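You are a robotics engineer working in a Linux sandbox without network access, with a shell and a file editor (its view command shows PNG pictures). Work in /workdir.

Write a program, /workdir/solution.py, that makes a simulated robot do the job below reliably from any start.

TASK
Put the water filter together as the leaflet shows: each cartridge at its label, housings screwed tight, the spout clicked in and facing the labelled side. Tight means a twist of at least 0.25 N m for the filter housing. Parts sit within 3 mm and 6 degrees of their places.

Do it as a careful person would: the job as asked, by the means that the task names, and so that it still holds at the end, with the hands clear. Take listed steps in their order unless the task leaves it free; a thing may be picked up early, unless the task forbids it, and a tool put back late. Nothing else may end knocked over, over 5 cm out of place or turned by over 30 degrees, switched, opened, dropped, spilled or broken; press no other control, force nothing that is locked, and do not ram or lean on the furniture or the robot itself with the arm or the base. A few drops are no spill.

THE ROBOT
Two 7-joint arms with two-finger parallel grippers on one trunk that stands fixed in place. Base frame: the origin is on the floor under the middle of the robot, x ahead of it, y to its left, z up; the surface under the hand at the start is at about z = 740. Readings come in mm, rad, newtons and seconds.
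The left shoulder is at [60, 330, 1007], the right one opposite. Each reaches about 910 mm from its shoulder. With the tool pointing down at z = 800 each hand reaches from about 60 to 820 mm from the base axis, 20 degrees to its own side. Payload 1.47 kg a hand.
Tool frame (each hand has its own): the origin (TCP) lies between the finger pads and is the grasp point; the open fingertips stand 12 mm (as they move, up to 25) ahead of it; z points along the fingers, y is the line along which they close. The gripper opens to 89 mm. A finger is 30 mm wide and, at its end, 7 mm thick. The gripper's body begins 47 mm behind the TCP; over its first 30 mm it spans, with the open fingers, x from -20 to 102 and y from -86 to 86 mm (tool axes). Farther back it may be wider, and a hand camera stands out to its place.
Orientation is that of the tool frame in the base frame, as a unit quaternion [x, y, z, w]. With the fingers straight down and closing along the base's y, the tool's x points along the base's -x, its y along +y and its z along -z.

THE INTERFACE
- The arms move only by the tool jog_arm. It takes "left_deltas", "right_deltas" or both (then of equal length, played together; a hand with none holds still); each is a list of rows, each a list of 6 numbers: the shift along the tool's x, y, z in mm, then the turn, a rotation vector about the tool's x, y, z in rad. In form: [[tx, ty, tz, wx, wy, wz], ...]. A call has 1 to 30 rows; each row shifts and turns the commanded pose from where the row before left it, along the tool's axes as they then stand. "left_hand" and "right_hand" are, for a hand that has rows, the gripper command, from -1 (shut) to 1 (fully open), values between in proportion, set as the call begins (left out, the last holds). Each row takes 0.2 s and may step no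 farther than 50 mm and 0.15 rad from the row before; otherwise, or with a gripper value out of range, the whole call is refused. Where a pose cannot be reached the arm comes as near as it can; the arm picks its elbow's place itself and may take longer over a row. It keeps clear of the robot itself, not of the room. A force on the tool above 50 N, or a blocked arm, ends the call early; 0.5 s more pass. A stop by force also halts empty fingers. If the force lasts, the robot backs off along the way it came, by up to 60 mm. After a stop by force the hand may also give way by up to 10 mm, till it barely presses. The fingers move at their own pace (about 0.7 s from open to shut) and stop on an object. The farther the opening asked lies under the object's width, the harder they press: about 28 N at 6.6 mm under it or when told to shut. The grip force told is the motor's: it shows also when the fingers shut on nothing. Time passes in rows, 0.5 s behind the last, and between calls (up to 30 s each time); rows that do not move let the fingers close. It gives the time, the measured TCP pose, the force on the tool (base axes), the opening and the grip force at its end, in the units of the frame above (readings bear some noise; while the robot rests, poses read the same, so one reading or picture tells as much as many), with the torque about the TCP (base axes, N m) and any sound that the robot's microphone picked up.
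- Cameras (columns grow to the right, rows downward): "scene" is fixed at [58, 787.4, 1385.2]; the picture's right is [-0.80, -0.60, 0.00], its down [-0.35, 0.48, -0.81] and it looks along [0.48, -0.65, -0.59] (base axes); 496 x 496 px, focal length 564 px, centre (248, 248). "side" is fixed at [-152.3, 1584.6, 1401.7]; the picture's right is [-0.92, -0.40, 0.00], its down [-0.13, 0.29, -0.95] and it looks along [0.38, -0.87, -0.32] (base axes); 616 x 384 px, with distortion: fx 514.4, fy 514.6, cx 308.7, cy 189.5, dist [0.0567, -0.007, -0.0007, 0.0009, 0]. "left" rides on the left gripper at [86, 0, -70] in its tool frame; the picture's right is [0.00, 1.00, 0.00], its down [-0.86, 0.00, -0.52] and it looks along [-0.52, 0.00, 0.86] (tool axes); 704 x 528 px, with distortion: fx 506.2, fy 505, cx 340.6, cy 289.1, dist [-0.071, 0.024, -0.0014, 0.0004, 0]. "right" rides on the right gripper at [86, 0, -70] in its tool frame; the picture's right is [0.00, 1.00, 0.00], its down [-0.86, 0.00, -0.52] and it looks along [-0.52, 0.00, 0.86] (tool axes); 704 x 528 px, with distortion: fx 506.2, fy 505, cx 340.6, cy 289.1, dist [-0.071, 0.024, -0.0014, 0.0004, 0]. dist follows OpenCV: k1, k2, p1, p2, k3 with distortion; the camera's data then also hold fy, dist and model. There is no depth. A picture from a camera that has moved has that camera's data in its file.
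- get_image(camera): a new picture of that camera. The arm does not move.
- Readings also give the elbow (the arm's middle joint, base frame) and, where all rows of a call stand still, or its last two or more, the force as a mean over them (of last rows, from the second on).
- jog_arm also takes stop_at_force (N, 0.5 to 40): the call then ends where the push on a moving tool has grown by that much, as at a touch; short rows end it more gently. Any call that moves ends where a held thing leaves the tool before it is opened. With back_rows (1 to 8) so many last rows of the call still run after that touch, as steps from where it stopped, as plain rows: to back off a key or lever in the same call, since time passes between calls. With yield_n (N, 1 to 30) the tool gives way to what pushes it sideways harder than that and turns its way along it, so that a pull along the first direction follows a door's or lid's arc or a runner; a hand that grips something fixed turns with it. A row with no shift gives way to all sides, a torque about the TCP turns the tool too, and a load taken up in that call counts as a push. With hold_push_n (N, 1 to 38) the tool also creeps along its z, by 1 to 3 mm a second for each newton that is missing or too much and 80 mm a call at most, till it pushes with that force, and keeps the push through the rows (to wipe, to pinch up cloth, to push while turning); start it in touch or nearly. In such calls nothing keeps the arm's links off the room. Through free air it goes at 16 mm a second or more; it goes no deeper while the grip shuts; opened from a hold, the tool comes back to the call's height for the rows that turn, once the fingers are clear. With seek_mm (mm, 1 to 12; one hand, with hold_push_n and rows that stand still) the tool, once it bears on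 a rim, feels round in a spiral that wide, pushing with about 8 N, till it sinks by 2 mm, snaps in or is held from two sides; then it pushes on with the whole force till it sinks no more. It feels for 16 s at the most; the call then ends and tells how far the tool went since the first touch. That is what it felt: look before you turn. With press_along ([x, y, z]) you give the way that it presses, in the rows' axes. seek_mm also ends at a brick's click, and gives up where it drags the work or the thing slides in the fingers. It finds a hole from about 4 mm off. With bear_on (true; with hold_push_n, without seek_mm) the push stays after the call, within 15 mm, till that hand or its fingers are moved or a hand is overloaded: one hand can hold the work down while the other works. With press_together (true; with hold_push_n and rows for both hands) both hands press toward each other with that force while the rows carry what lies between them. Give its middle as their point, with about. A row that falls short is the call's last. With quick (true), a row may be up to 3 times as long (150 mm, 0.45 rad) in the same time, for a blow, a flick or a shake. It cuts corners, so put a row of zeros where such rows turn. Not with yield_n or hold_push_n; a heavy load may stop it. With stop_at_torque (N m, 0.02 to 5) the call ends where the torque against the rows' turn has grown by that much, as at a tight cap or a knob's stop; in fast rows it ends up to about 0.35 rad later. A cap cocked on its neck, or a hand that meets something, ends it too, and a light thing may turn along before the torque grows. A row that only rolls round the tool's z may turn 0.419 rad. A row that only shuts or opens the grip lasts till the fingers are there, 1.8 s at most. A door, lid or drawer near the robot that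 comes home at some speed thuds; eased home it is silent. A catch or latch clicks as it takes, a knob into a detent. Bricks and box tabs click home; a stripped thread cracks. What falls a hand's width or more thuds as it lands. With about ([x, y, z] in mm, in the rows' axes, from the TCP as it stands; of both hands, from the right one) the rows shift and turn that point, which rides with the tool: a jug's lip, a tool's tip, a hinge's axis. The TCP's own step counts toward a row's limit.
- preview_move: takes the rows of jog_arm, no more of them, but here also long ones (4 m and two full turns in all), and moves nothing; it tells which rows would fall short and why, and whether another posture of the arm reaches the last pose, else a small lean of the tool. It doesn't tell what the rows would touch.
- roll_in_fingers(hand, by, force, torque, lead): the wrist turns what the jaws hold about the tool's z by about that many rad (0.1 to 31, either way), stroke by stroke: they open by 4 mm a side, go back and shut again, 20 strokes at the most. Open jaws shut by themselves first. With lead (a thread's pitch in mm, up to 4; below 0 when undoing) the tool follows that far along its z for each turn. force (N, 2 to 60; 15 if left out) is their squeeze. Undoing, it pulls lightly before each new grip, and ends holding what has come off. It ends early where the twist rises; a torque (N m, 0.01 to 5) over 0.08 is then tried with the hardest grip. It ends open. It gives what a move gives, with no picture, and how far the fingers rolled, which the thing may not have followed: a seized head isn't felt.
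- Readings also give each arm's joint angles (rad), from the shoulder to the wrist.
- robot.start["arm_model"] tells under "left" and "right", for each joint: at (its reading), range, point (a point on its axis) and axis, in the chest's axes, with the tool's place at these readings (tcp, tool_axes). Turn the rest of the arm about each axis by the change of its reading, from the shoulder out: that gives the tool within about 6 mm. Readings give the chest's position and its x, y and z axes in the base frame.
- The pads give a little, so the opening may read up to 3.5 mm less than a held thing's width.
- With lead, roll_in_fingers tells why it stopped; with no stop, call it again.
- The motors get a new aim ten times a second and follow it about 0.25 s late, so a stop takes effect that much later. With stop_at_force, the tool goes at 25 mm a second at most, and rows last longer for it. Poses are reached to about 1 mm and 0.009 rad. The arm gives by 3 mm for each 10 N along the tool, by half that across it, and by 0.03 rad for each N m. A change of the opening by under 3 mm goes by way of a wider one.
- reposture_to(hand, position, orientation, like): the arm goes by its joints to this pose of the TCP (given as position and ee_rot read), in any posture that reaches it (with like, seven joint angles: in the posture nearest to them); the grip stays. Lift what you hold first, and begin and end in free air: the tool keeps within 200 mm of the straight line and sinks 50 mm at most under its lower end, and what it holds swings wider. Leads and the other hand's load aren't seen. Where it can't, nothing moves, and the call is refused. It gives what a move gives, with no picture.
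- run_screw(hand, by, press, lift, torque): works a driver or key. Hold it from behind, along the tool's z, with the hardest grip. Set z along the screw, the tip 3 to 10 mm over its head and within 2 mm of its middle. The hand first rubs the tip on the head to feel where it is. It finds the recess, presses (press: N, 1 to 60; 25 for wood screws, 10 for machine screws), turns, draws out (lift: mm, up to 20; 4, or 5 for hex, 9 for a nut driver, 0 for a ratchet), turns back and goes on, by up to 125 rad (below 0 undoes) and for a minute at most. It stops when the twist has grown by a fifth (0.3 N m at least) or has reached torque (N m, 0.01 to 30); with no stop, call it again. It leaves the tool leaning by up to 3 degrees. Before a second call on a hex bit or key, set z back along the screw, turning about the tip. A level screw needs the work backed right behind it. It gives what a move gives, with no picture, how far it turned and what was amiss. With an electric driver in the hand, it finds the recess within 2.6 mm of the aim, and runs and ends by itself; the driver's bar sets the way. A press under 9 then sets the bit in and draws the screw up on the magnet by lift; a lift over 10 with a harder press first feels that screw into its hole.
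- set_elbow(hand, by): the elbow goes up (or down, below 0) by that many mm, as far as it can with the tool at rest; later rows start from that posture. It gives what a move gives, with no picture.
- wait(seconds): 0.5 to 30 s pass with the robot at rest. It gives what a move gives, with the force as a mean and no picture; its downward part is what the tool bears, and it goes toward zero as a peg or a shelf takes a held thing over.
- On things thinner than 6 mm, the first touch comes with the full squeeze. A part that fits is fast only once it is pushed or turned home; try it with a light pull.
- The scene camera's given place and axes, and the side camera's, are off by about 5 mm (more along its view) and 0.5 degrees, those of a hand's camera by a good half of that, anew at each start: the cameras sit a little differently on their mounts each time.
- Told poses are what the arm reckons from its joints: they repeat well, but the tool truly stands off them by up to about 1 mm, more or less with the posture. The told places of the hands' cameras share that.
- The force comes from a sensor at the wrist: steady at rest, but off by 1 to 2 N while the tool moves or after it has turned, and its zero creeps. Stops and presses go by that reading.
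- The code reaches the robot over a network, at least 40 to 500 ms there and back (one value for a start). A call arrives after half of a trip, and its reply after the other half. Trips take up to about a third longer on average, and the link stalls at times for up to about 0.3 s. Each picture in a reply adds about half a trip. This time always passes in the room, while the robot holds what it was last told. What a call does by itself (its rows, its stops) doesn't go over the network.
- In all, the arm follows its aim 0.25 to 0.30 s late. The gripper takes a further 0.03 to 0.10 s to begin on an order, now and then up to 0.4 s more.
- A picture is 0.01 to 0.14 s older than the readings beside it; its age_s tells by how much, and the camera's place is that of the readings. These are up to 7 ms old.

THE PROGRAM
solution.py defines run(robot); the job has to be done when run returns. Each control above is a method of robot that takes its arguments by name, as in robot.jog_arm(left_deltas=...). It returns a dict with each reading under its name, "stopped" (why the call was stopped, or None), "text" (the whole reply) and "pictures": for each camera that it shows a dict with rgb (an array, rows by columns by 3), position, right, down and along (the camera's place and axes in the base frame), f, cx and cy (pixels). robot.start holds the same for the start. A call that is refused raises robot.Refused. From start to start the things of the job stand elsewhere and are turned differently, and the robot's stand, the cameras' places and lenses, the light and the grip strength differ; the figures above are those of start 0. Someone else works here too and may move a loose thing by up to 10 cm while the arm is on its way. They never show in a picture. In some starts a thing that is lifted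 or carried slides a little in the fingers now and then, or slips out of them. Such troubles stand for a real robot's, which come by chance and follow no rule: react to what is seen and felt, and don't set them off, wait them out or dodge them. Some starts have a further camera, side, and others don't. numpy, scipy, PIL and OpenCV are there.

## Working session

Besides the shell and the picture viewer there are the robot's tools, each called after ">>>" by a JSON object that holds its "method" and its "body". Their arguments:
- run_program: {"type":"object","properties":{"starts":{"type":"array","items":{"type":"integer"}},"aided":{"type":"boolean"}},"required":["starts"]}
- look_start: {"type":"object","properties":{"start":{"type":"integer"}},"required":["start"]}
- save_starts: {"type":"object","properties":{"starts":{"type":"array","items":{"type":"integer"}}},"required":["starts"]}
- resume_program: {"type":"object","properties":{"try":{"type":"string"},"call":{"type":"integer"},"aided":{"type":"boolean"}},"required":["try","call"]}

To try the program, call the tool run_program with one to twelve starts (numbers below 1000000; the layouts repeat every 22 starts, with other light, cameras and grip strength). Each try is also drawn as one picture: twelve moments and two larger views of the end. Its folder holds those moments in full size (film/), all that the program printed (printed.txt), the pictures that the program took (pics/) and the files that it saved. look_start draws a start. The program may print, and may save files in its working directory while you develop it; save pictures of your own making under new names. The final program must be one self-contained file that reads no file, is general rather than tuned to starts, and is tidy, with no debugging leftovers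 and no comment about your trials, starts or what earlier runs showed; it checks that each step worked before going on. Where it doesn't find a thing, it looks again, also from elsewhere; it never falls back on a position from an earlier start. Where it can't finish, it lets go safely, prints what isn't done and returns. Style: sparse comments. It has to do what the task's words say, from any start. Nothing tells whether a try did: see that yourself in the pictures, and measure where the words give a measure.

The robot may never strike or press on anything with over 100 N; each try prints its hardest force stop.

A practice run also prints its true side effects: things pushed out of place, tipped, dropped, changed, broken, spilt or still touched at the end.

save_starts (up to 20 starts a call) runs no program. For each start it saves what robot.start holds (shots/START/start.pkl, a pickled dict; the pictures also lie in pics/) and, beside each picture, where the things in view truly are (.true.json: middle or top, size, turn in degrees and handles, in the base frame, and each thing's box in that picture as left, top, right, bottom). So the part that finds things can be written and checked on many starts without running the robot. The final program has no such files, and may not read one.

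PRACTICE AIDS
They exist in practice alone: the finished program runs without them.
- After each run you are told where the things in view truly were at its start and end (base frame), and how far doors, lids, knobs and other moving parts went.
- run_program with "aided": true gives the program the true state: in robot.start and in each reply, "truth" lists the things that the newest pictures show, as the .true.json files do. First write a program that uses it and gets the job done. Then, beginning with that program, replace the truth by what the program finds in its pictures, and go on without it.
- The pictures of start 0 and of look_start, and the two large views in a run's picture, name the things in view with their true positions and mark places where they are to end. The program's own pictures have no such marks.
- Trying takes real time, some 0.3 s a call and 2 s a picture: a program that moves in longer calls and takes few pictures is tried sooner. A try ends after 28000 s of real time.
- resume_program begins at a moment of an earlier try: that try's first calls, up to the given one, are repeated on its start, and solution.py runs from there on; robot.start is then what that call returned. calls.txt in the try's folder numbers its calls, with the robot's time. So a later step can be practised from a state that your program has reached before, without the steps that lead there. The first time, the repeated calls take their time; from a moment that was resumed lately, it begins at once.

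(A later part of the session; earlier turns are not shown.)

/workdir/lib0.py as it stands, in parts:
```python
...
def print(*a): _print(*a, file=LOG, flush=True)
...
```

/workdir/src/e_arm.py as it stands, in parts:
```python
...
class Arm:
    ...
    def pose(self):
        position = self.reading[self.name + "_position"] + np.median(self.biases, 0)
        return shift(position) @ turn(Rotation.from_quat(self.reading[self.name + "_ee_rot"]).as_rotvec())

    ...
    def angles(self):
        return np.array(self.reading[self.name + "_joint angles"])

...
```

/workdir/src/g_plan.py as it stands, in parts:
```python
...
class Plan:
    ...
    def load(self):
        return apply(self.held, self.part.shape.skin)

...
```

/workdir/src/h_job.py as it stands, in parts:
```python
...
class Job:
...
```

```bash
cd /workdir && (timeout 560 ./py cover.py b 0 16 > tmp/o.txt 2>&1 &); awk '{n=substr($1,2)+0; if(n>=672&&n<=686)print}' runs/023_start78/log.txt | sed -E 's/ +/ /g' | cut -c1-330; grep -n "forearm" runs/023_start78/printed.txt; grep -l "forearm\|blocked" runs/0{19,2}*/log.txt; timeout 500 ./py cover.py c 0 16; sleep 45; cat tmp/o.txt
```

```text
[673 1352s] . reposture_to l [339.8, 451.2, 1091.6] op 88.9 F [0.2, -0.8, 0.4] M [19. 3. -3.] 
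[674 1353s] . reposture_to l [340.1, 451.1, 1091.4] op 88.9 F [0.4, -0.6, -0.2] M [14. 7. -3.] 
[675 1354s] . reposture_to l [340.1, 451.3, 1091.2] op 88.9 F [0.4, -0.4, 0.0] M [10. 7. -2.] 
[677 1361s] fit#198 examine hous ok 61/61 mv [ 1.1 0.6 -0.6] tilt 90.4 yaw 173.5 err [-0.2 0.3 -1.5] tilt 90 yaw -96.0
[677 1361s] end share 0.7
[677 1361s] end share 0.74
[677 1361s] end share 0.7
[677 1361s] end share 0.63
[677 1361s] end share 0.61
[677 1361s] end share 0.63
[677 1361s] fit#199 examine hous ok 61/61 mv [ 0. -0. -0.] tilt 90.4 yaw 173.5 err [-0.2 0.3 -1.6] tilt 90 yaw -96.0
[679 1374s] pick housing right cost 2.9 take [ 336. -105.2 771.4] 174/-44 give [345.2 -49.7 843. ] 225/46
[681 1379s] . jog_arm r [338.5, -339.2, 1085.8] op 88.9 F [-0.6, -0.2, -0.6] M [ 4. -4. -1.] stopped in row 1 (right hand): the arm was blocked (forearm room 70 
[681 1379s] SETBACK the right arm did not get where it was sent (stopped in row 1 (right hand): the arm was blocked (forearm on something outside); the commanded pose is now the measured one) ['pick:1459', 'travel:1303', '_dropping:1850', 'cruise:870', 'move:865']
[681 1379s] free_hands 
[682 1380s] . jog_arm l [341.5, 449.3, 1090.6] op 88.9 F [0.5, -0.3, -0.1] M [ 9. 9. -2.] room 70 
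[684 1382s] . jog_arm r [338.4, -339.7, 1085.8] op 88.9 F [-0.4, -0.2, -0.2] M [ 2. -1. 0.] room 70 
[685 1385s] survey 
[686 1386s] . reposture_to r [338.5, -339.8, 1090.6] op 88.9 F [0.1, 0.0, -0.3] M [1. 6. 1.] 
9:housing at place 1: the right arm did not get where it was sent (stopped in row 1 (right hand): the arm was blocked (forearm on something outside); the commanded pose is now the measured one)
runs/023_start78/log.txt
0 L18 at 396,-441 yaw 6 r1 gap 129 sed~:r2 sed:l0 LIMITr1 31s
1 L10 at 502,-392 yaw -132 r1 gap 3 sed~:r6 sed:l0 19s
2 L18 at 411,302 yaw 33 r1 gap 22 sed~:l2 sed~:l3 sed:l1 19s
3 L17 at 411,232 yaw 180 r1 gap 1 sed~:l5 sed:l0 11s
4 L15 at 526,457 yaw 29 r1 gap 91 sed~:l2 sed:l0 10s
5 L14 at 496,160 yaw -50 r1 gap 0 sed~:l3 sed~:r1 sed:l0 32s
6 L9 at 435,-126 yaw 135 r1 gap 14 sed~:r1 sed:l0 13s
7 L20 at 680,-31 yaw -90 r1 gap 2 PUSH[45. -0.]l(240/20) sed~:l3 sed:l0 19s
8 L15 at 451,-377 yaw 173 r1 gap 29 sed~:r3 sed~:l1 sed:l0 21s
9 L9 at 454,118 yaw -78 r1 gap 3 min:r1 sed~:l1 sed:l0 26s
10 L17 at 362,315 yaw 54 r1 gap 1 min:l1 sed~:l7 sed:l0 18s
11 L2 at 691,47 yaw -90 r1 gap 1 sed~:l4 sed:l0 11s
12 L13 at 312,380 yaw -50 r1 gap 74 sed~:l4 sed:l1 11s
13 L19 at 466,445 yaw 20 r1 gap 3 car:l1 sed~:l0 sed~:l2 sed:l0 32s
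14 L3 at 445,195 yaw -50 r1 gap 40 sed~:l3 sed:l1 9s
15 L20 at 706,53 yaw -90 r1 gap 1 sed~:r8 sed:l0 13s
0 L18 at 396,-441 yaw 6 r2 gap 169 bun~:r2 bun~:r3 bun:r3 24s
1 L10 at 609,-326 yaw -200 r3 gap 3 hou:r0 bun~:r1 bun~:r1 bun~:r1 bun:r1 116s
2 L18 at 411,302 yaw 33 r1 gap 182 bun~:l2 bun:l1 12s
3 L17 at 724,-382 yaw -90 r2 gap 3 bun~:r6 bun~:r1 bun:r1 21s
4 L15 at 526,457 yaw 29 r3 gap 286 bun~:l0 bun~:l1 bun~:l1 bun:l1 45s
5 L14 at 285,-295 yaw -115 r2 gap 1 hou~:r2 bun~:r1 bun~:r1 bun~:r3 bun:r2 55s
6 L9 at 435,-126 yaw 135 r2 gap 55 bun~:r2 bun~:r1 bun:r1 28s
```

```bash
cd /workdir && awk '{n=substr($1,2)+0; if(n>=640&&n<=690)print}' runs/023_start78/log.txt | grep "room\|reposture_to r\|examine \|pick" | sed -E 's/ +/ /g' | cut -c1-130; grep "room" runs/029_start85/log.txt | sed -E 's/ +/ /g' | cut -c1-130; ls runs/023_start78/; cat tmp/o.txt | tail -9; cat > tmp/a.py <<'E'
import pickle,numpy as np
np.set_printoptions(precision=2,suppress=True)
m=pickle.load(open('shots/0/start.pkl','rb'))['arm_model']['right']
for k in m: print(k,np.array(m[k]).tolist())
E
./py tmp/a.py
```

```text
[663 1302s] examine housing
[677 1361s] fit#198 examine hous ok 61/61 mv [ 1.1 0.6 -0.6] tilt 90.4 yaw 173.5 err [-0.2 0.3 -1.5] tilt 90 yaw -96.0
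[677 1361s] fit#199 examine hous ok 61/61 mv [ 0. -0. -0.] tilt 90.4 yaw 173.5 err [-0.2 0.3 -1.6] tilt 90 yaw -96.0
[679 1374s] pick housing right cost 2.9 take [ 336. -105.2 771.4] 174/-44 give [345.2 -49.7 843. ] 225/46
[681 1379s] . jog_arm r [338.5, -339.2, 1085.8] op 88.9 F [-0.6, -0.2, -0.6] M [ 4. -4. -1.] stopped in row 1 (right hand): the ar
[681 1379s] SETBACK the right arm did not get where it was sent (stopped in row 1 (right hand): the arm was blocked (forearm on so
[682 1380s] . jog_arm l [341.5, 449.3, 1090.6] op 88.9 F [0.5, -0.3, -0.1] M [ 9. 9. -2.] room 70 
[684 1382s] . jog_arm r [338.4, -339.7, 1085.8] op 88.9 F [-0.4, -0.2, -0.2] M [ 2. -1. 0.] room 70 
[686 1386s] . reposture_to r [338.5, -339.8, 1090.6] op 88.9 F [0.1, 0.0, -0.3] M [1. 6. 1.] 
[362 788s] . jog_arm l [381.6, -14.0, 862.4] op 57.2 F [-0.1, -0.1, 0.1] M [ 1. -3. 0.] room 73 
[371 818s] . jog_arm l [593.5, 175.3, 916.7] op 57.2 F [-1.8, -1.3, -1.6] M [13. 4. -2.] stopped in row 28 (left hand): the force 
[372 819s] . jog_arm l [594.2, 175.9, 916.4] op 71.6 F [0.2, -0.1, -0.1] M [1. 3. 1.] room 73 
[376 825s] . jog_arm l [593.4, 176.2, 985.7] op 74.0 F [0.2, 0.1, 0.1] M [-1. 4. -1.] room 73 
[380 895s] . roll_in_fingers l [593.0, 175.7, 930.0] op 72.4 F [0.7, 0.0, -0.3] M [ 1. 11. -3.] room 74 ['fingers rolled: 19.024']
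[381 916s] . roll_in_fingers l [593.6, 175.2, 930.3] op 72.4 F [-0.1, -0.2, -0.3] M [ 2. -1. 0.] the twist at the wrist rose to th
[382 917s] . jog_arm l [593.6, 175.2, 930.3] op 74.4 F [-0.1, -0.1, -0.6] M [0. 0. 0.] room 74 
calls.txt
film
film.png
log.txt
pics
printed.txt
recs.pkl
solution.py
2 L18 at 411,302 yaw 33 r1 gap 182 bun~:l2 bun:l1 12s
3 L17 at 724,-382 yaw -90 r2 gap 3 bun~:r6 bun~:r1 bun:r1 21s
4 L15 at 526,457 yaw 29 r3 gap 286 bun~:l0 bun~:l1 bun~:l1 bun:l1 45s
5 L14 at 285,-295 yaw -115 r2 gap 1 hou~:r2 bun~:r1 bun~:r1 bun~:r3 bun:r2 55s
6 L9 at 435,-126 yaw 135 r2 gap 55 bun~:r2 bun~:r1 bun:r1 28s
7 L20 at 528,-32 yaw 0 r3 gap 0 bun~:r4 bun~:l1 bun~:r2 bun:r1 48s
8 L15 at 308,-20 yaw 87 r2 gap 220 bun~:r1 bun~:r1 bun:r1 21s
9 L9 at 593,-170 yaw -100 r2 gap 0 FAIL no bung is in reach 5s
10 L17 at 362,315 yaw 54 r3 gap 227 bun~:l1 bun~:l1 bun~:l1 bun:l1 32s
at [1.43955, -0.42446, -0.83968, 2.00905, -0.31381, 1.43187, -2.45097]
range [[-3.05433, 3.05433], [-2.02458, 2.05949], [-3.05433, 3.05433], [-0.05236, 3.15905], [-3.05433, 3.05433], [-1.65806, 3.10669], [-3.05433, 3.05433]]
point [[60.0, -330.0, 0.0], [60.0, -330.0, 0.0], [44.2, -449.6, 267.0], [87.1, -423.1, 281.4], [371.6, -218.9, 307.3], [371.6, -218.9, 307.3], [430.2, -170.3, 210.3]]
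axis [[0.0, 0.0, 1.0], [-0.9914, 0.1308, 0.0], [-0.0539, -0.4083, 0.9113], [-0.5733, 0.7599, 0.3066], [0.7632, 0.6313, -0.1377], [-0.6373, 0.7706, 0.0009], [0.0001, 0.0013, -1.0]]
slides [False, False, False, False, False, False, False]
tcp [430.2, -170.1, 60.5]
tool_axes [[-1.0, -0.0004, -0.0001], [-0.0004, 1.0, 0.0013], [0.0001, 0.0013, -1.0]]
```

```bash
cd /workdir && cat > tmp/e.py <<'E'


def _run(robot):
    job = Job(robot); a = job.arms[1]
    print(a.angles.tolist(), a.reading['right_elbow'], a.pose[:3, 3], robot.start['stopped'], job.arms[0].angles.tolist(), job.arms[0].pose[:3, 3])
    for c in robot.start['pictures'].keys() | {'scene'}: robot.get_image(camera=c)
E
./mk tmp/e.py; (timeout 1500 ./py cover.py s 0 16 > tmp/o2.txt 2>&1 &)
```

```text
(no output)
```

>>> {"method": "resume_program", "body": {"try": "023_start78", "call": 681}}

```text
start 78: the program ran to its end; ended at 1379 s after 1 calls; force stops 0; side effects: none; picture: runs/030_start78/film.png
truly, at the start (base frame, mm): housing seal middle [718.0, 165.0, 758.0], turned -90.0 degrees; sediment cartridge middle [318.0, 167.0, 792.0], turned 160.0 degrees; cartridge bung middle [576.0, 365.0, 763.0], turned -173.0 degrees; housing seal middle [718.0, 65.0, 758.0], turned -90.0 degrees; carbon cartridge middle [348.0, 334.0, 792.0], turned -161.0 degrees; cartridge bung middle [689.0, 326.0, 763.0], turned 66.0 degrees; housing seal middle [718.0, -35.0, 758.0], turned -90.0 degrees; mineral cartridge middle [504.0, 202.0, 800.0], turned -3.0 degrees; cartridge bung middle [661.0, 573.0, 755.0], turned 33.0 degrees; filter housing middle [376.0, -23.0, 770.0], turned 85.0 degrees; filter housing middle [527.0, -214.0, 820.0], turned 90.0 degrees; filter housing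 middle [612.0, -167.0, 820.0], turned 88.0 degrees; filter spout middle [710.0, -248.0, 852.0], turned -160.0 degrees; filter base middle [593.0, 65.0, 783.0], turned -90.0 degrees; prep board middle [613.0, 65.0, 757.0], turned -90.0 degrees
truly, at the end (base frame, mm): housing seal middle [593.0, 175.0, 783.0], turned -132.0 degrees; sediment cartridge middle [593.0, 175.0, 851.0], turned -7.0 degrees; cartridge bung middle [594.0, 91.0, 907.0], turned 57.0 degrees; housing seal middle [593.0, 90.0, 783.0], turned -160.0 degrees; carbon cartridge middle [593.0, 90.0, 851.0], turned 123.0 degrees; cartridge bung middle [593.0, 5.0, 907.0], turned -153.0 degrees; housing seal middle [593.0, 6.0, 783.0], turned -20.0 degrees; mineral cartridge middle [593.0, 5.0, 851.0], turned -102.0 degrees; cartridge bung middle [593.0, 175.0, 907.0], turned -3.0 degrees; filter housing middle [367.0, -109.0, 770.0], turned -96.0 degrees; filter housing middle [527.0, -214.0, 820.0], turned 90.0 degrees; filter housing middle [485.0, -30.0, 790.0], turned -105.0 degrees; filter spout middle [709.0, -248.0, 852.0], turned -159.0 degrees
[0.73, -0.705, -0.597, 2.173, -0.175, 1.681, -1.901] [-37.0, -457.1, 1257.9] [ 338.6 -339.3 1085.9] stopped in row 1 (right hand): the arm was blocked (forearm on something outside); the commanded pose is now the measured one [0.113, -0.452, -0.461, 2.047, -0.049, 1.702, -2.473] [ 341.6  449.9 1090.6]
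t 0 cpu 2 calls 1 wall 999
```

```bash
cd /workdir && ls && wc -l src/*.py && cat mk && cat tmp/o2.txt | tail -30
```

```text
askew.py
asktest.py
bench.py
bench2.py
cal0.py
caltest.py
cover.py
dev.py
dry.py
e1.py
e10.py
e11.py
e12.py
e2.py
e3.py
e4.py
e5.py
e6.py
e7.py
e8.py
e9.py
ed.py
findtest.py
kin.py
lanes.py
lg
lib0.py
loadtest.py
meas.py
mk
mkr
montage.py
pics
py
rec.py
runs
setup.py
shots
slips.py
solution.py
src
start0
survtest.py
sv.py
tmp
truth.py
z_debug.py
z_over.py
   71 src/a_base.py
  122 src/b_shapes.py
  274 src/c_vision.py
  211 src/d_kinds.py
  276 src/e_arm.py
  200 src/f_scene.py
  267 src/g_plan.py
  440 src/h_job.py
 1861 total
#!/bin/bash
cd /workdir
if [ "$1" = final ]; then cat src/[a-h]_*.py > solution.py; else cat src/[a-h]_*.py z_debug.py $1 > solution.py; fi
python3 -c "import ast;ast.parse(open('solution.py').read())" && python3 solution.py
0 L18 at 396,-441 yaw 6 r2 gap 223 spo~:r5 spo~:r9 spo:r2 16s
1 L10 at 764,-332 yaw -176 r2 gap 2 spo~:r4 spo~:r7 spo:r4 23s
2 L18 at 411,302 yaw 33 r1 gap 154 spo~:l5 spo~:r3 spo:r1 68s
3 L17 at 708,-253 yaw 90 r1 gap 2 spo~:r4 spo~:r3 spo:r0 16s
4 L15 at 526,457 yaw 29 r2 gap 280 spo~:l6 spo~:l5 spo:r2 14s
5 L14 at 453,199 yaw 123 r1 gap 1 spo~:l6 spo~:r3 spo:r0 17s
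6 L9 at 435,-126 yaw 135 r2 gap 86 spo~:r8 spo:r2 8s
7 L20 at 685,169 yaw 90 r1 gap 0 spo~:l4 spo~:r3 spo:r1 54s
8 L15 at 308,-20 yaw 87 r1 gap 192 spo~:r3 spo:r0 8s
9 L9 at 622,-341 yaw 134 r1 gap 1 spo~:r3 spo:r0 7s
10 L17 at 362,315 yaw 54 r2 gap 206 spo~:l7 spo~:l5 spo:r2 13s
11 L2 at 649,-292 yaw 0 r2 gap 1 spo~:r3 spo~:r7 spo:r4 15s
12 L13 at 439,-259 yaw -118 r2 gap 42 spo~:r8 spo:r4 7s
13 L19 at 689,-401 yaw 158 r1 gap 2 PUSH[32. 79.]r(188/0) spo~:r4 spo~:r3 spo:r0 15s
14 L3 at 445,195 yaw -50 r2 gap 22 spo~:l10 spo~:l10 spo:r3 11s
15 L20 at 741,-332 yaw -90 r1 gap 0 spo~:r5 spo~:r3 spo:r1 14s
```

```bash
cd /workdir && cat src/a_base.py src/b_shapes.py src/e_arm.py
```

```text
"""Assembles the water filter: seals, cartridges, bungs, housings, spout. Lengths are in mm."""
from collections import namedtuple
from contextlib import contextmanager
from dataclasses import dataclass, replace
from functools import cache, cached_property
from itertools import cycle, product

import cv2
import numpy as np
from numpy.linalg import inv, norm
from scipy.ndimage import gaussian_filter1d, maximum_filter1d
from scipy.sparse.csgraph import dijkstra
from scipy.spatial.distance import cdist
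from scipy.spatial.transform import Rotation

X, Y, Z = np.eye(3)
DEG = np.pi / 180
HANDS = ("left", "right")


class Setback(Exception):
    """A step did not work out and may be tried again."""


def unit(v):
    return v / np.maximum(norm(v, axis=-1, keepdims=True), 1e-9)


def length(v):
    return np.sqrt(v[..., 0] ** 2 + v[..., 1] ** 2 + v[..., 2] ** 2)


def cross(a, b):
    return np.array([a[1] * b[2] - a[2] * b[1], a[2] * b[0] - a[0] * b[2], a[0] * b[1] - a[1] * b[0]])


def shift(v):
    pose = np.eye(4)
    pose[:3, 3] = v
    return pose


def turn(rotvec, about=np.zeros(3)):
    pose = np.eye(4)
    pose[:3, :3] = Rotation.from_rotvec(rotvec).as_matrix()
    pose[:3, 3] = about - pose[:3, :3] @ about
    return pose


def apply(pose, points):
    return np.asarray(points) @ pose[:3, :3].T + pose[:3, 3]


def rotvec_of(pose):
    return Rotation.from_matrix(pose[:3, :3]).as_rotvec()


def heading(v):
    return np.arctan2(v[1], v[0])


def lattice(*axes):
    return np.stack(np.meshgrid(*axes, indexing="ij"), -1).reshape(-1, len(axes)).astype(float)


@cache
def ring(count):
    angle = np.linspace(0, 2 * np.pi, count, endpoint=False)
    return np.c_[np.cos(angle), np.sin(angle), 0 * angle]


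# ---------------------------------------------------------------- shapes


class Shape:
    """A rigid thing, made of pieces in its own frame (origin under its foot, z up).

    drums and sleeves (see-through) are (x, radius, low, high), rims are (x, radius, height),
    tubes are (centre line, radius), and a slab is (half length, half width, height).
    """

    def __init__(self, drums=(), sleeves=(), rims=(), tubes=(), slab=None):
        self.drums, self.sleeves, self.rims = list(drums), list(sleeves), list(rims)
        self.tubes, self.slab = list(tubes), slab

    def joined(self, other, x, z):
        def moved(pieces):
            return [(p[0] + x, p[1], *np.add(p[2:], z)) for p in pieces]

        tubes = [(line + (x, 0, z), r) for line, r in other.tubes]
        return Shape(self.drums + moved(other.drums), self.sleeves + moved(other.sleeves),
                     self.rims + moved(other.rims), self.tubes + tubes, self.slab)

    def outline(self, eye, spacing):
        """Points and tangents of the edges that show from eye."""
        points, tangents = [], []

        def add_line(a, b):
            count = max(2, int(norm(b - a) / spacing))
            points.append(a + np.outer(np.arange(0.5, count) / count, b - a))
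            tangents.append(np.tile(unit(b - a), (count, 1)))

        rims = list(self.rims)
        for x, r, low, high in self.drums + self.sleeves:
            towards = (eye - x * X) * (1, 1, 0)
            cos = r / max(norm(towards), 1e-6)
            for side in (1, -1) if cos < 0.9 else ():
                edge = x * X + r * unit(cos * towards + side * np.sqrt(1 - cos**2) * cross(Z, towards))
                add_line(edge + low * Z, edge + high * Z)
        for x, r, low, high in self.drums:
            rims += [(x, r, low), (x, r, high)]
        for x, r, z in rims:
            spokes = ring(max(10, int(2 * np.pi * r / spacing)))
            points.append(spokes * r + (x, 0, z))
            tangents.append(cross(Z, spokes.T).T)
        for line, r in self.tubes:
            along = unit(np.gradient(line, axis=0))[::int(spacing)]
            line = line[::int(spacing)]
            across = r * unit(np.cross(along, line - eye))
            points += [line + across, line - across]
            tangents += [along, along]
        if self.slab:
            corners = np.array([(1, 1, 1), (-1, 1, 1), (-1, -1, 1), (1, -1, 1)]) * self.slab - 0.7 * Z
            for i in range(4):
                add_line(corners[i - 1], corners[i])
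        points, tangents = np.vstack(points), np.vstack(tangents)
        shown = ~self.hides(points, eye)
        return points[shown], tangents[shown]

    def hides(self, points, eye, grow=-0.2):
        hidden = np.zeros(len(points), bool)
        ray = eye - points + 1e-6
        for x, r, low, high in self.drums:
            start = points[:, :2] - (x, 0)
            ends = (np.array([[low - grow], [high + grow]]) - points[:, 2]) / ray[:, 2]
            first, last = ends.min(0).clip(0, 1), ends.max(0).clip(0, 1)
            t = (-(start * ray[:, :2]).sum(1) / (ray[:, :2] ** 2).sum(1)).clip(first, last)
            hidden |= (last > first) & (norm(start + t[:, None] * ray[:, :2], axis=1) < r + grow)
        return hidden

    def distance(self, points):
        """Signed distance of points from the surface; all that lies under a tube counts as taken."""
        def outside(*excess):
            return np.sqrt(sum(np.maximum(e, 0) ** 2 for e in excess)) + np.minimum(np.max(excess, 0), 0)

        (px, py, pz), found = points.T, []
        if self.drums:
            x, r, low, high = np.transpose(self.drums + self.sleeves)[..., None]
            found.append(outside(np.hypot(px - x, py) - r, np.maximum(low - pz, pz - high)).min(0))
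        for line, r in self.tubes:
            x, y, z = line[::10].T[..., None]
            found.append(np.sqrt(((px - x) ** 2 + (py - y) ** 2 + np.maximum(pz - z, 0) ** 2).min(0)) - r)
        if self.slab:
            found.append(outside(abs(px) - self.slab[0], abs(py) - self.slab[1], pz - self.slab[2]))
        return np.min(found, 0)

    @cached_property
    def pieces(self):
        """Surface points, in groups that are each about convex."""
        turned = [np.vstack([ring(16) * r + (x, 0, z) for z in np.linspace(low, high, 2 + int((high - low) / 25))])
                  for x, r, low, high in self.drums + self.sleeves]
        if self.slab:
            turned.append(lattice(np.linspace(-1, 1, 13), np.linspace(-1, 1, 5), [1]) * self.slab)
        return turned + [np.vstack([line[i:i + 11:10] + r * d for d in (X, -X, Y, -Y, Z, -Z)])
                         for line, r in self.tubes for i in range(0, len(line), 10)]

    @cached_property
    def skin(self):
        return np.vstack(self.pieces)


def spout_line():
    bend = np.linspace(0, np.pi, 118)
    return np.vstack([np.outer(np.arange(58, 158), Z),
                      np.c_[37.5 * (1 - np.cos(bend)), 0 * bend, 158 + 37.5 * np.sin(bend)],
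                      np.outer(np.arange(157, 146, -1), Z) + 75 * X])


BOSSES, SOCKET = (-110, -25, 60), 125
BOARD = Shape(slab=(430, 160, 8))
# the spout's cup and the seals' rails on the board: x, y, top, half length, half width
FIXTURES = np.array([(350, 110, 34, 14, 14)] + [(x + side, 105, 16, 3, 34) for x in (-100, 0, 100) for side in (-12, 12)])
BASE = Shape(drums=[(x, *drum) for x in BOSSES for drum in ((25, 32, 36), (24, 36, 50), (8, 50, 65))]
             + [(SOCKET, 11.8, 32, 55.7)], rims=[(x, r, 69) for x in BOSSES for r in (4, 5.9)], slab=(154.6, 47.8, 30.5))
SEAL = Shape(tubes=[(27 * ring(170) + 2 * Z, 2)])
CARTRIDGE = Shape(drums=[(0, 20.55, 0.3, 104.7)], rims=[(0, 9.4, 0), (0, 9.4, 105)])
BUNG = Shape(drums=[(0, 7.7, 1, 12), (0, 16.9, 12, 16), (0, 6.9, 16, 29.2)], rims=[(0, 6.2, 30)])
HOUSING = Shape(drums=[(0, 29.2, 0, 18), (0, 29.1, 121, 141)], sleeves=[(0, 28.3, 18, 121)])
HOUSING_CLOSE_UP = Shape(HOUSING.drums, HOUSING.sleeves, rims=[(0, 25.8, 0), (0, 29.1, 137), (0, 24, 144)])
SPOUT = Shape(drums=[(0, 6, 0, 22), (0, 10, 22, 52), (75, 6.5, 134, 146)], rims=[(0, 6.4, 58)],
              tubes=[(spout_line(), 5.3)])


# ---------------------------------------------------------------- arms

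DOWN = np.diag([-1.0, 1, -1, 1])
MOUNT = shift((86, 0, -70)) @ turn((-0.426, -0.426, 1.5291))
UPPER_ARM, FOREARM, FULL_REACH = 297.7, 351.2, 640
ROLL_LIMIT = 2.75
Posture = namedtuple("Posture", "wrist elbow roll bend")


def tool_pose(at, yaw, lean=0.0):
    """Fingers down, turned by yaw; a positive lean lowers the camera's side."""
    return shift(at) @ turn(yaw * Z) @ turn(-lean * Y) @ DOWN


def at_height(pose, height):
    return shift((height - pose[2, 3]) * Z) @ pose


def jaw_points(opening):
    return np.vstack([finger_points(opening), finger_points(opening) * (1, -1, 1)])


@cache
def body_points(opening):
    """Points on the hand behind its fingers, with some room to spare, in the tool frame."""
    knuckles = max(62, 48 + opening / 2)
    return np.vstack([lattice((-25, 0, 25), np.linspace(-knuckles, knuckles, 7), (-44, -80)),
                      lattice((62, 85, 108), (-30, 0, 30), [-42]),
                      lattice((50, 85, 122), (-30, 0, 30), (-75, -110)),
                      lattice([-85], (-28, 28), (-95, -150))]
                     + [ring(10) * (46, 58, 0) - back * Z for back in range(75, 300, 36)])


def hand_points(opening):
    return np.vstack([jaw_points(opening), body_points(opening)])


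class Arm:
    def __init__(self, robot, name, scene):
        self.robot, self.name, self.scene = robot, name, scene
        self.side = 1 if name == "left" else -1
        self.shoulder = np.array([60, 330 * self.side, 1007.0])
        self.mount, self.white = MOUNT, None
        self.biases = [np.zeros(3)]
        self.reading, self.model = robot.start, robot.start["arm_model"][name]
        self.aim = self.pose

    @property
    def pose(self):
        position = self.reading[self.name + "_position"] + np.median(self.biases, 0)
        return shift(position) @ turn(Rotation.from_quat(self.reading[self.name + "_ee_rot"]).as_rotvec())

    @property
    def opening(self):
        return self.reading[self.name + "_opening"]

    @property
    def angles(self):
        return np.array(self.reading[self.name + "_joint angles"])

    def look(self):
        picture = self.robot.get_image(camera=self.name)["pictures"][self.name]
        tool = camera_pose(picture) @ inv(MOUNT)
        self.biases.append(tool[:3, 3] - self.reading[self.name + "_position"])
        return View(picture, tool @ self.mount, tool, self.opening, self.white)

    def calibrate(self, views):
        """Finds how the camera sits from the open fingers in its views, and gives the views anew."""
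        close = [View(view.picture, MOUNT, np.eye(4)) for view in views]
        fingers, play = Fingers(self.opening), freedom((4, 4, 5), (0.4, 0.4, 0.4), MOUNT)
        error, share = max((fit(fingers, shift(MOUNT[:3, :3] @ guess), close, play, MOUNT[:3, 3])
                            for guess in lattice((-3, 3), (-2, 2), range(-14, 15, 7))), key=lambda entry: entry[1])
        for _ in range(2):
            error, share = fit(fingers, shift(error[:3, 3]), close, play, MOUNT[:3, 3])
        if share > 0.5:
            self.mount = inv(error) @ MOUNT
        self.white = np.median([view.white for view in views], 0)
        return [View(view.picture, view.tool @ self.mount, view.tool, OPEN, self.white) for view in views]

    def posture(self, pose):
        """How the arm stands for a tool pose, with its elbow up."""
        along = pose[:3, 2]
        neck = pose[:3, 3] - 247 * along - self.shoulder
        hinge = unit(cross(Z, pose[:3, 3] - 120 * along - self.shoulder))
        for _ in range(3):
            outward = unit(cross(along, hinge))
            wrist = neck - 76 * outward
            span = norm(wrist)
            rise = np.arcsin(wrist[2] / span) + np.arccos(
                np.clip((UPPER_ARM**2 + span**2 - FOREARM**2) / (2 * UPPER_ARM * span), -1, 1))
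            elbow = UPPER_ARM * (np.cos(rise) * unit(wrist * (1, 1, 0)) + np.sin(rise) * Z)
            across = unit(cross(Z, wrist))
            hinge = cross(unit(wrist - elbow + 0.226 * cross(across, wrist - elbow)), along)
            sense = np.sign(unit(hinge) @ across + 0.35)
            hinge *= sense
        roll = np.arctan2(cross(pose[:3, 0], outward) @ along, pose[:3, 0] @ outward)
        return Posture(wrist + self.shoulder, elbow + self.shoulder, roll, sense * norm(hinge))

    def strain(self, pose):
        """Near 0 for an easy pose, more toward the arm's limits, and infinite beyond them."""
        wrist, _, roll, bend = self.posture(pose)
        span, near = norm(wrist - self.shoulder), norm((wrist - self.shoulder)[:2])
        if span > FULL_REACH or near < 150 or wrist[0] < 150 or abs(roll) > ROLL_LIMIT or bend < 0.45:
            return np.inf
        excess = (span - 610) / 15, (240 - near) / 30, (abs(roll) - 2.3) * 3, (0.65 - bend) * 8
        return sum(max(0, e) for e in excess) + 0.05 * abs(roll)

    def within_reach(self, pose):
        """The pose, moved toward or away from the shoulder as far as the arm needs it."""
        for _ in range(30):
            wrist = self.posture(pose).wrist - self.shoulder
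            if norm(wrist) < FULL_REACH and norm(wrist[:2]) > 150:
                break
            pose = shift(unit(wrist * (1, 1, 0)) * (-8 if norm(wrist[:2]) > 150 else 8)) @ pose
        return pose

    def sweep(self, start, end, step=45, distance=0):
        """Poses that lead straight from start to end, turning the way that the wrist allows."""
        swing = np.cross(start[:3, 2], end[:3, 2])
        swing = unit(swing) * np.arctan2(norm(swing), start[:3, 2] @ end[:3, 2])
        twist = rotvec_of(inv(turn(swing) @ start) @ end)[2]
        way = end[:3, 3] - start[:3, 3]

        def between(twist, parts):
            return [shift(t * way) @ turn(t * swing, start[:3, 3]) @ start @ turn(t * twist * Z) for t in parts]

        def winding(twist):
            return abs(np.unwrap([self.posture(pose).roll for pose in between(twist, np.linspace(0, 1, 7))])).max()

        if abs(twist) + norm(swing) > 0.15 or norm(way[:2]) > 40:
            twist = min((twist, twist - np.copysign(2 * np.pi, twist), twist + np.copysign(2 * np.pi, twist)),
                        key=lambda t: max(winding(t), 3.0))
        pace = max(norm(way) / step, distance / step, np.hypot(twist, norm(swing)) / 0.14)
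        strides = np.r_[0.4, np.ones(int(pace + 0.2)), 0.4] if pace > 1 else np.ones(1)
        return between(twist, np.cumsum(strides) / strides.sum())

    def rows(self, start, poses):
        steps = [inv(a) @ b for a, b in zip([start] + poses, poses)]
        return [np.r_[step[:3, 3], rotvec_of(step)].tolist() for step in steps]

    def path(self, waypoints, step=45):
        return [pose for a, b in zip([self.aim] + waypoints, waypoints) for pose in self.sweep(a, b, step)]

    def can_follow(self, waypoints):
        """Whether the joints get along the waypoints calmly, and the arm stays clear of the robot."""
        path, angles = self.path(waypoints), self.angles
        low, high = np.transpose(self.model["range"])
        for pose in path:
            before, angles = angles, self.follow(angles, pose, raise_elbow=True)
            if abs(angles - before).max() > 0.5 or min(*(angles - low), *(high - angles), angles[5] - 0.25) < 0.05:
                return False
        picked = [path[i] for i in np.unique(np.linspace(0, len(path) - 1, 30).astype(int))]
        try:
            return "short" not in self.robot.preview_move(**{self.name + "_deltas": self.rows(self.aim, picked)})["text"]
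        except self.robot.Refused:
            return False

    def chain(self, angles):
        """The tool's pose, its Jacobian (in metres) and the elbow at these joint angles."""
        model, pose, axes, points = self.model, shift(self.robot.start["chest position"]), [], []
        for change, axis, point in zip(angles - model["at"], np.array(model["axis"]), np.array(model["point"])):
            axes.append(pose[:3, :3] @ axis)
            points.append(apply(pose, point))
            pose = pose @ turn(change * axis, point)
        tool = pose @ shift(model["tcp"]) @ turn(rotvec_of(np.transpose(model["tool_axes"])))
        return tool, np.c_[np.cross(axes, tool[:3, 3] - points) / 1000, axes].T, points[3]

    def follow(self, angles, pose, raise_elbow=False):
        """The joint angles at a pose nearby, reached with the least motion as the arm does it."""
        upper_arm = raise_elbow * (np.arange(7) == 2)
        angles = angles - upper_arm * angles.clip(-0.1, 0.1)
        for _ in range(3):
            tool, jacobian, _ = self.chain(angles)
            jacobian[:, upper_arm] = 0
            error = np.r_[(pose - tool)[:3, 3] / 1000, rotvec_of(pose @ inv(tool))]
            angles = angles + 0.8 * jacobian.T @ np.linalg.solve(jacobian @ jacobian.T + 1e-4 * np.eye(6), error)
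        return angles

    def awkwardness(self, angles, path):
        """0 if all along the path the elbow stays up and off the wall, and the joints off their stops."""
        worst = 0
        for pose in path:
            angles = self.follow(angles, pose)
            elbow = self.chain(angles)[2]
            astray = max(norm(elbow - self.posture(pose).elbow) / 20 - 7, 30 * (0.4 - angles[5]),
                         *(10 * abs(angles[::2]) - (24, 12, 24, 27)))
            worst = max(worst, 2 * (self.scene.wall + 85 - elbow[1]), min(astray, 20))
        return worst

    def place_elbow(self, path):
        """Swings the elbow, with the tool at rest, to where it suits the path ahead."""
        options = [(self.awkwardness(self.angles, path) - 2, [])]
        for way in np.outer((1, -1), np.linalg.svd(self.chain(self.angles)[1])[2][-1]) if options[0][0] > 0 else ():
            swing = [self.angles]
            while len(swing) < 12:
                idle = np.linalg.svd(self.chain(swing[-1])[1])[2][-1]
                way = idle * np.sign(idle @ way)
                swing.append(self.follow(swing[-1] + 0.5 * way, self.pose))
                before, after = (self.chain(angles)[2][1] - self.scene.wall for angles in swing[-2:])
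                if abs(swing[-1]).max() > 3 or after < min(before, 70):
                    break
                options.append((self.awkwardness(swing[-1], [self.pose] + path) + 0.2 * len(swing), swing[1:]))
        awkwardness, swing = min(options, key=lambda option: option[0])
        if awkwardness > 50:
            raise Setback(f"there is no room for the {self.name} elbow")
        for angles in swing:
            self.reading = self.robot.reposture_to(hand=self.name, position=self.reading[self.name + "_position"],
                                                   orientation=self.reading[self.name + "_ee_rot"], like=angles.tolist())
            self.aim = self.pose

    def jog(self, rows, opening=None, **options):
        """Plays rows and tells why they were stopped, if they were."""
        if opening is not None:
            options[self.name + "_hand"] = float(np.clip(2 * opening / OPEN - 1, -1, 1))
        for first in range(0, len(rows), 30):
            batch = rows[first:first + 30]
            self.reading = self.robot.jog_arm(**{self.name + "_deltas": batch}, **options)
            for row in batch:
                self.aim = self.aim @ shift(row[:3]) @ turn(row[3:])
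            error = inv(self.aim) @ self.pose
            if self.reading["stopped"] or norm(error[:3, 3]) > 3 or norm(rotvec_of(error)) > 0.02:
                self.aim = self.pose
            else:
                self.aim = self.aim @ shift(0.3 * error[:3, 3]) @ turn(0.3 * rotvec_of(error))
            if self.reading["stopped"]:
                return self.reading["stopped"]
        return None

    def move(self, *waypoints, opening=None, step=45):
        stopped = self.jog(self.rows(self.aim, self.path(list(waypoints), step)), opening)
        if stopped or norm((self.pose - waypoints[-1])[:3, 3]) > 15:
            raise Setback(f"the {self.name} arm did not get where it was sent ({stopped or 'out of reach'})")

    def cruise(self, *waypoints, opening=None, then=()):
        """A long move through free air, with the elbow placed for it and for the poses that follow."""
        self.place_elbow(self.path([*waypoints, *then]))
        self.move(*waypoints, opening=opening)
        self.place_elbow(self.path(list(then)))

    def feel(self, goal, force=5, step=5):
        """Goes slowly toward goal and tells whether it touched something on the way."""
        return bool(self.jog(self.rows(self.aim, self.path([goal], step)), stop_at_force=force))

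    def wriggle(self, depth, about):
        """Goes down while turning to and fro about a point, so that a close fit cannot bind."""
        count = int(depth / 0.8)
        turns = np.copysign(0.06, self.posture(self.aim).roll) * np.minimum(np.arange(count + 1), 22 - np.arange(count + 1))
        self.jog(self.rows(self.aim, [shift(-0.8 * i * Z) @ turn(turns[i] * Z, about) @ self.aim
                                      for i in range(1, count + 1)]), stop_at_force=12)

    def settle(self, goal, point=np.zeros(3)):
        """Goes to goal, and trims until a point that rides with the tool is well placed."""
        self.move(goal, step=15)
        for _ in range(2):
            error = apply(goal, point) - apply(self.pose, point)
            if norm(error[:2]) < 0.8:
                break
            self.move(shift(0.7 * error) @ self.aim)

    def screw(self, angle, torque, pitch):
        """Turns what stands between the fingers, and tells whether it came to that torque."""
        self.reading = self.robot.roll_in_fingers(hand=self.name, by=angle, force=25, torque=torque, lead=pitch)
        self.aim = self.pose
        return "torque asked for" in (self.reading["stopped"] or "")

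    def unwind(self):
        """Turns the wrist away from its stop."""
        self.place_elbow([self.pose])
        excess = self.angles[6] - np.clip(self.angles[6], -2.1, 2.1)
        if excess:
            self.jog([[0, 0, 0, 0, 0, self.side * excess / 6]] * 6)

    def grip(self, opening):
        self.jog([[0.0] * 6], opening)
```

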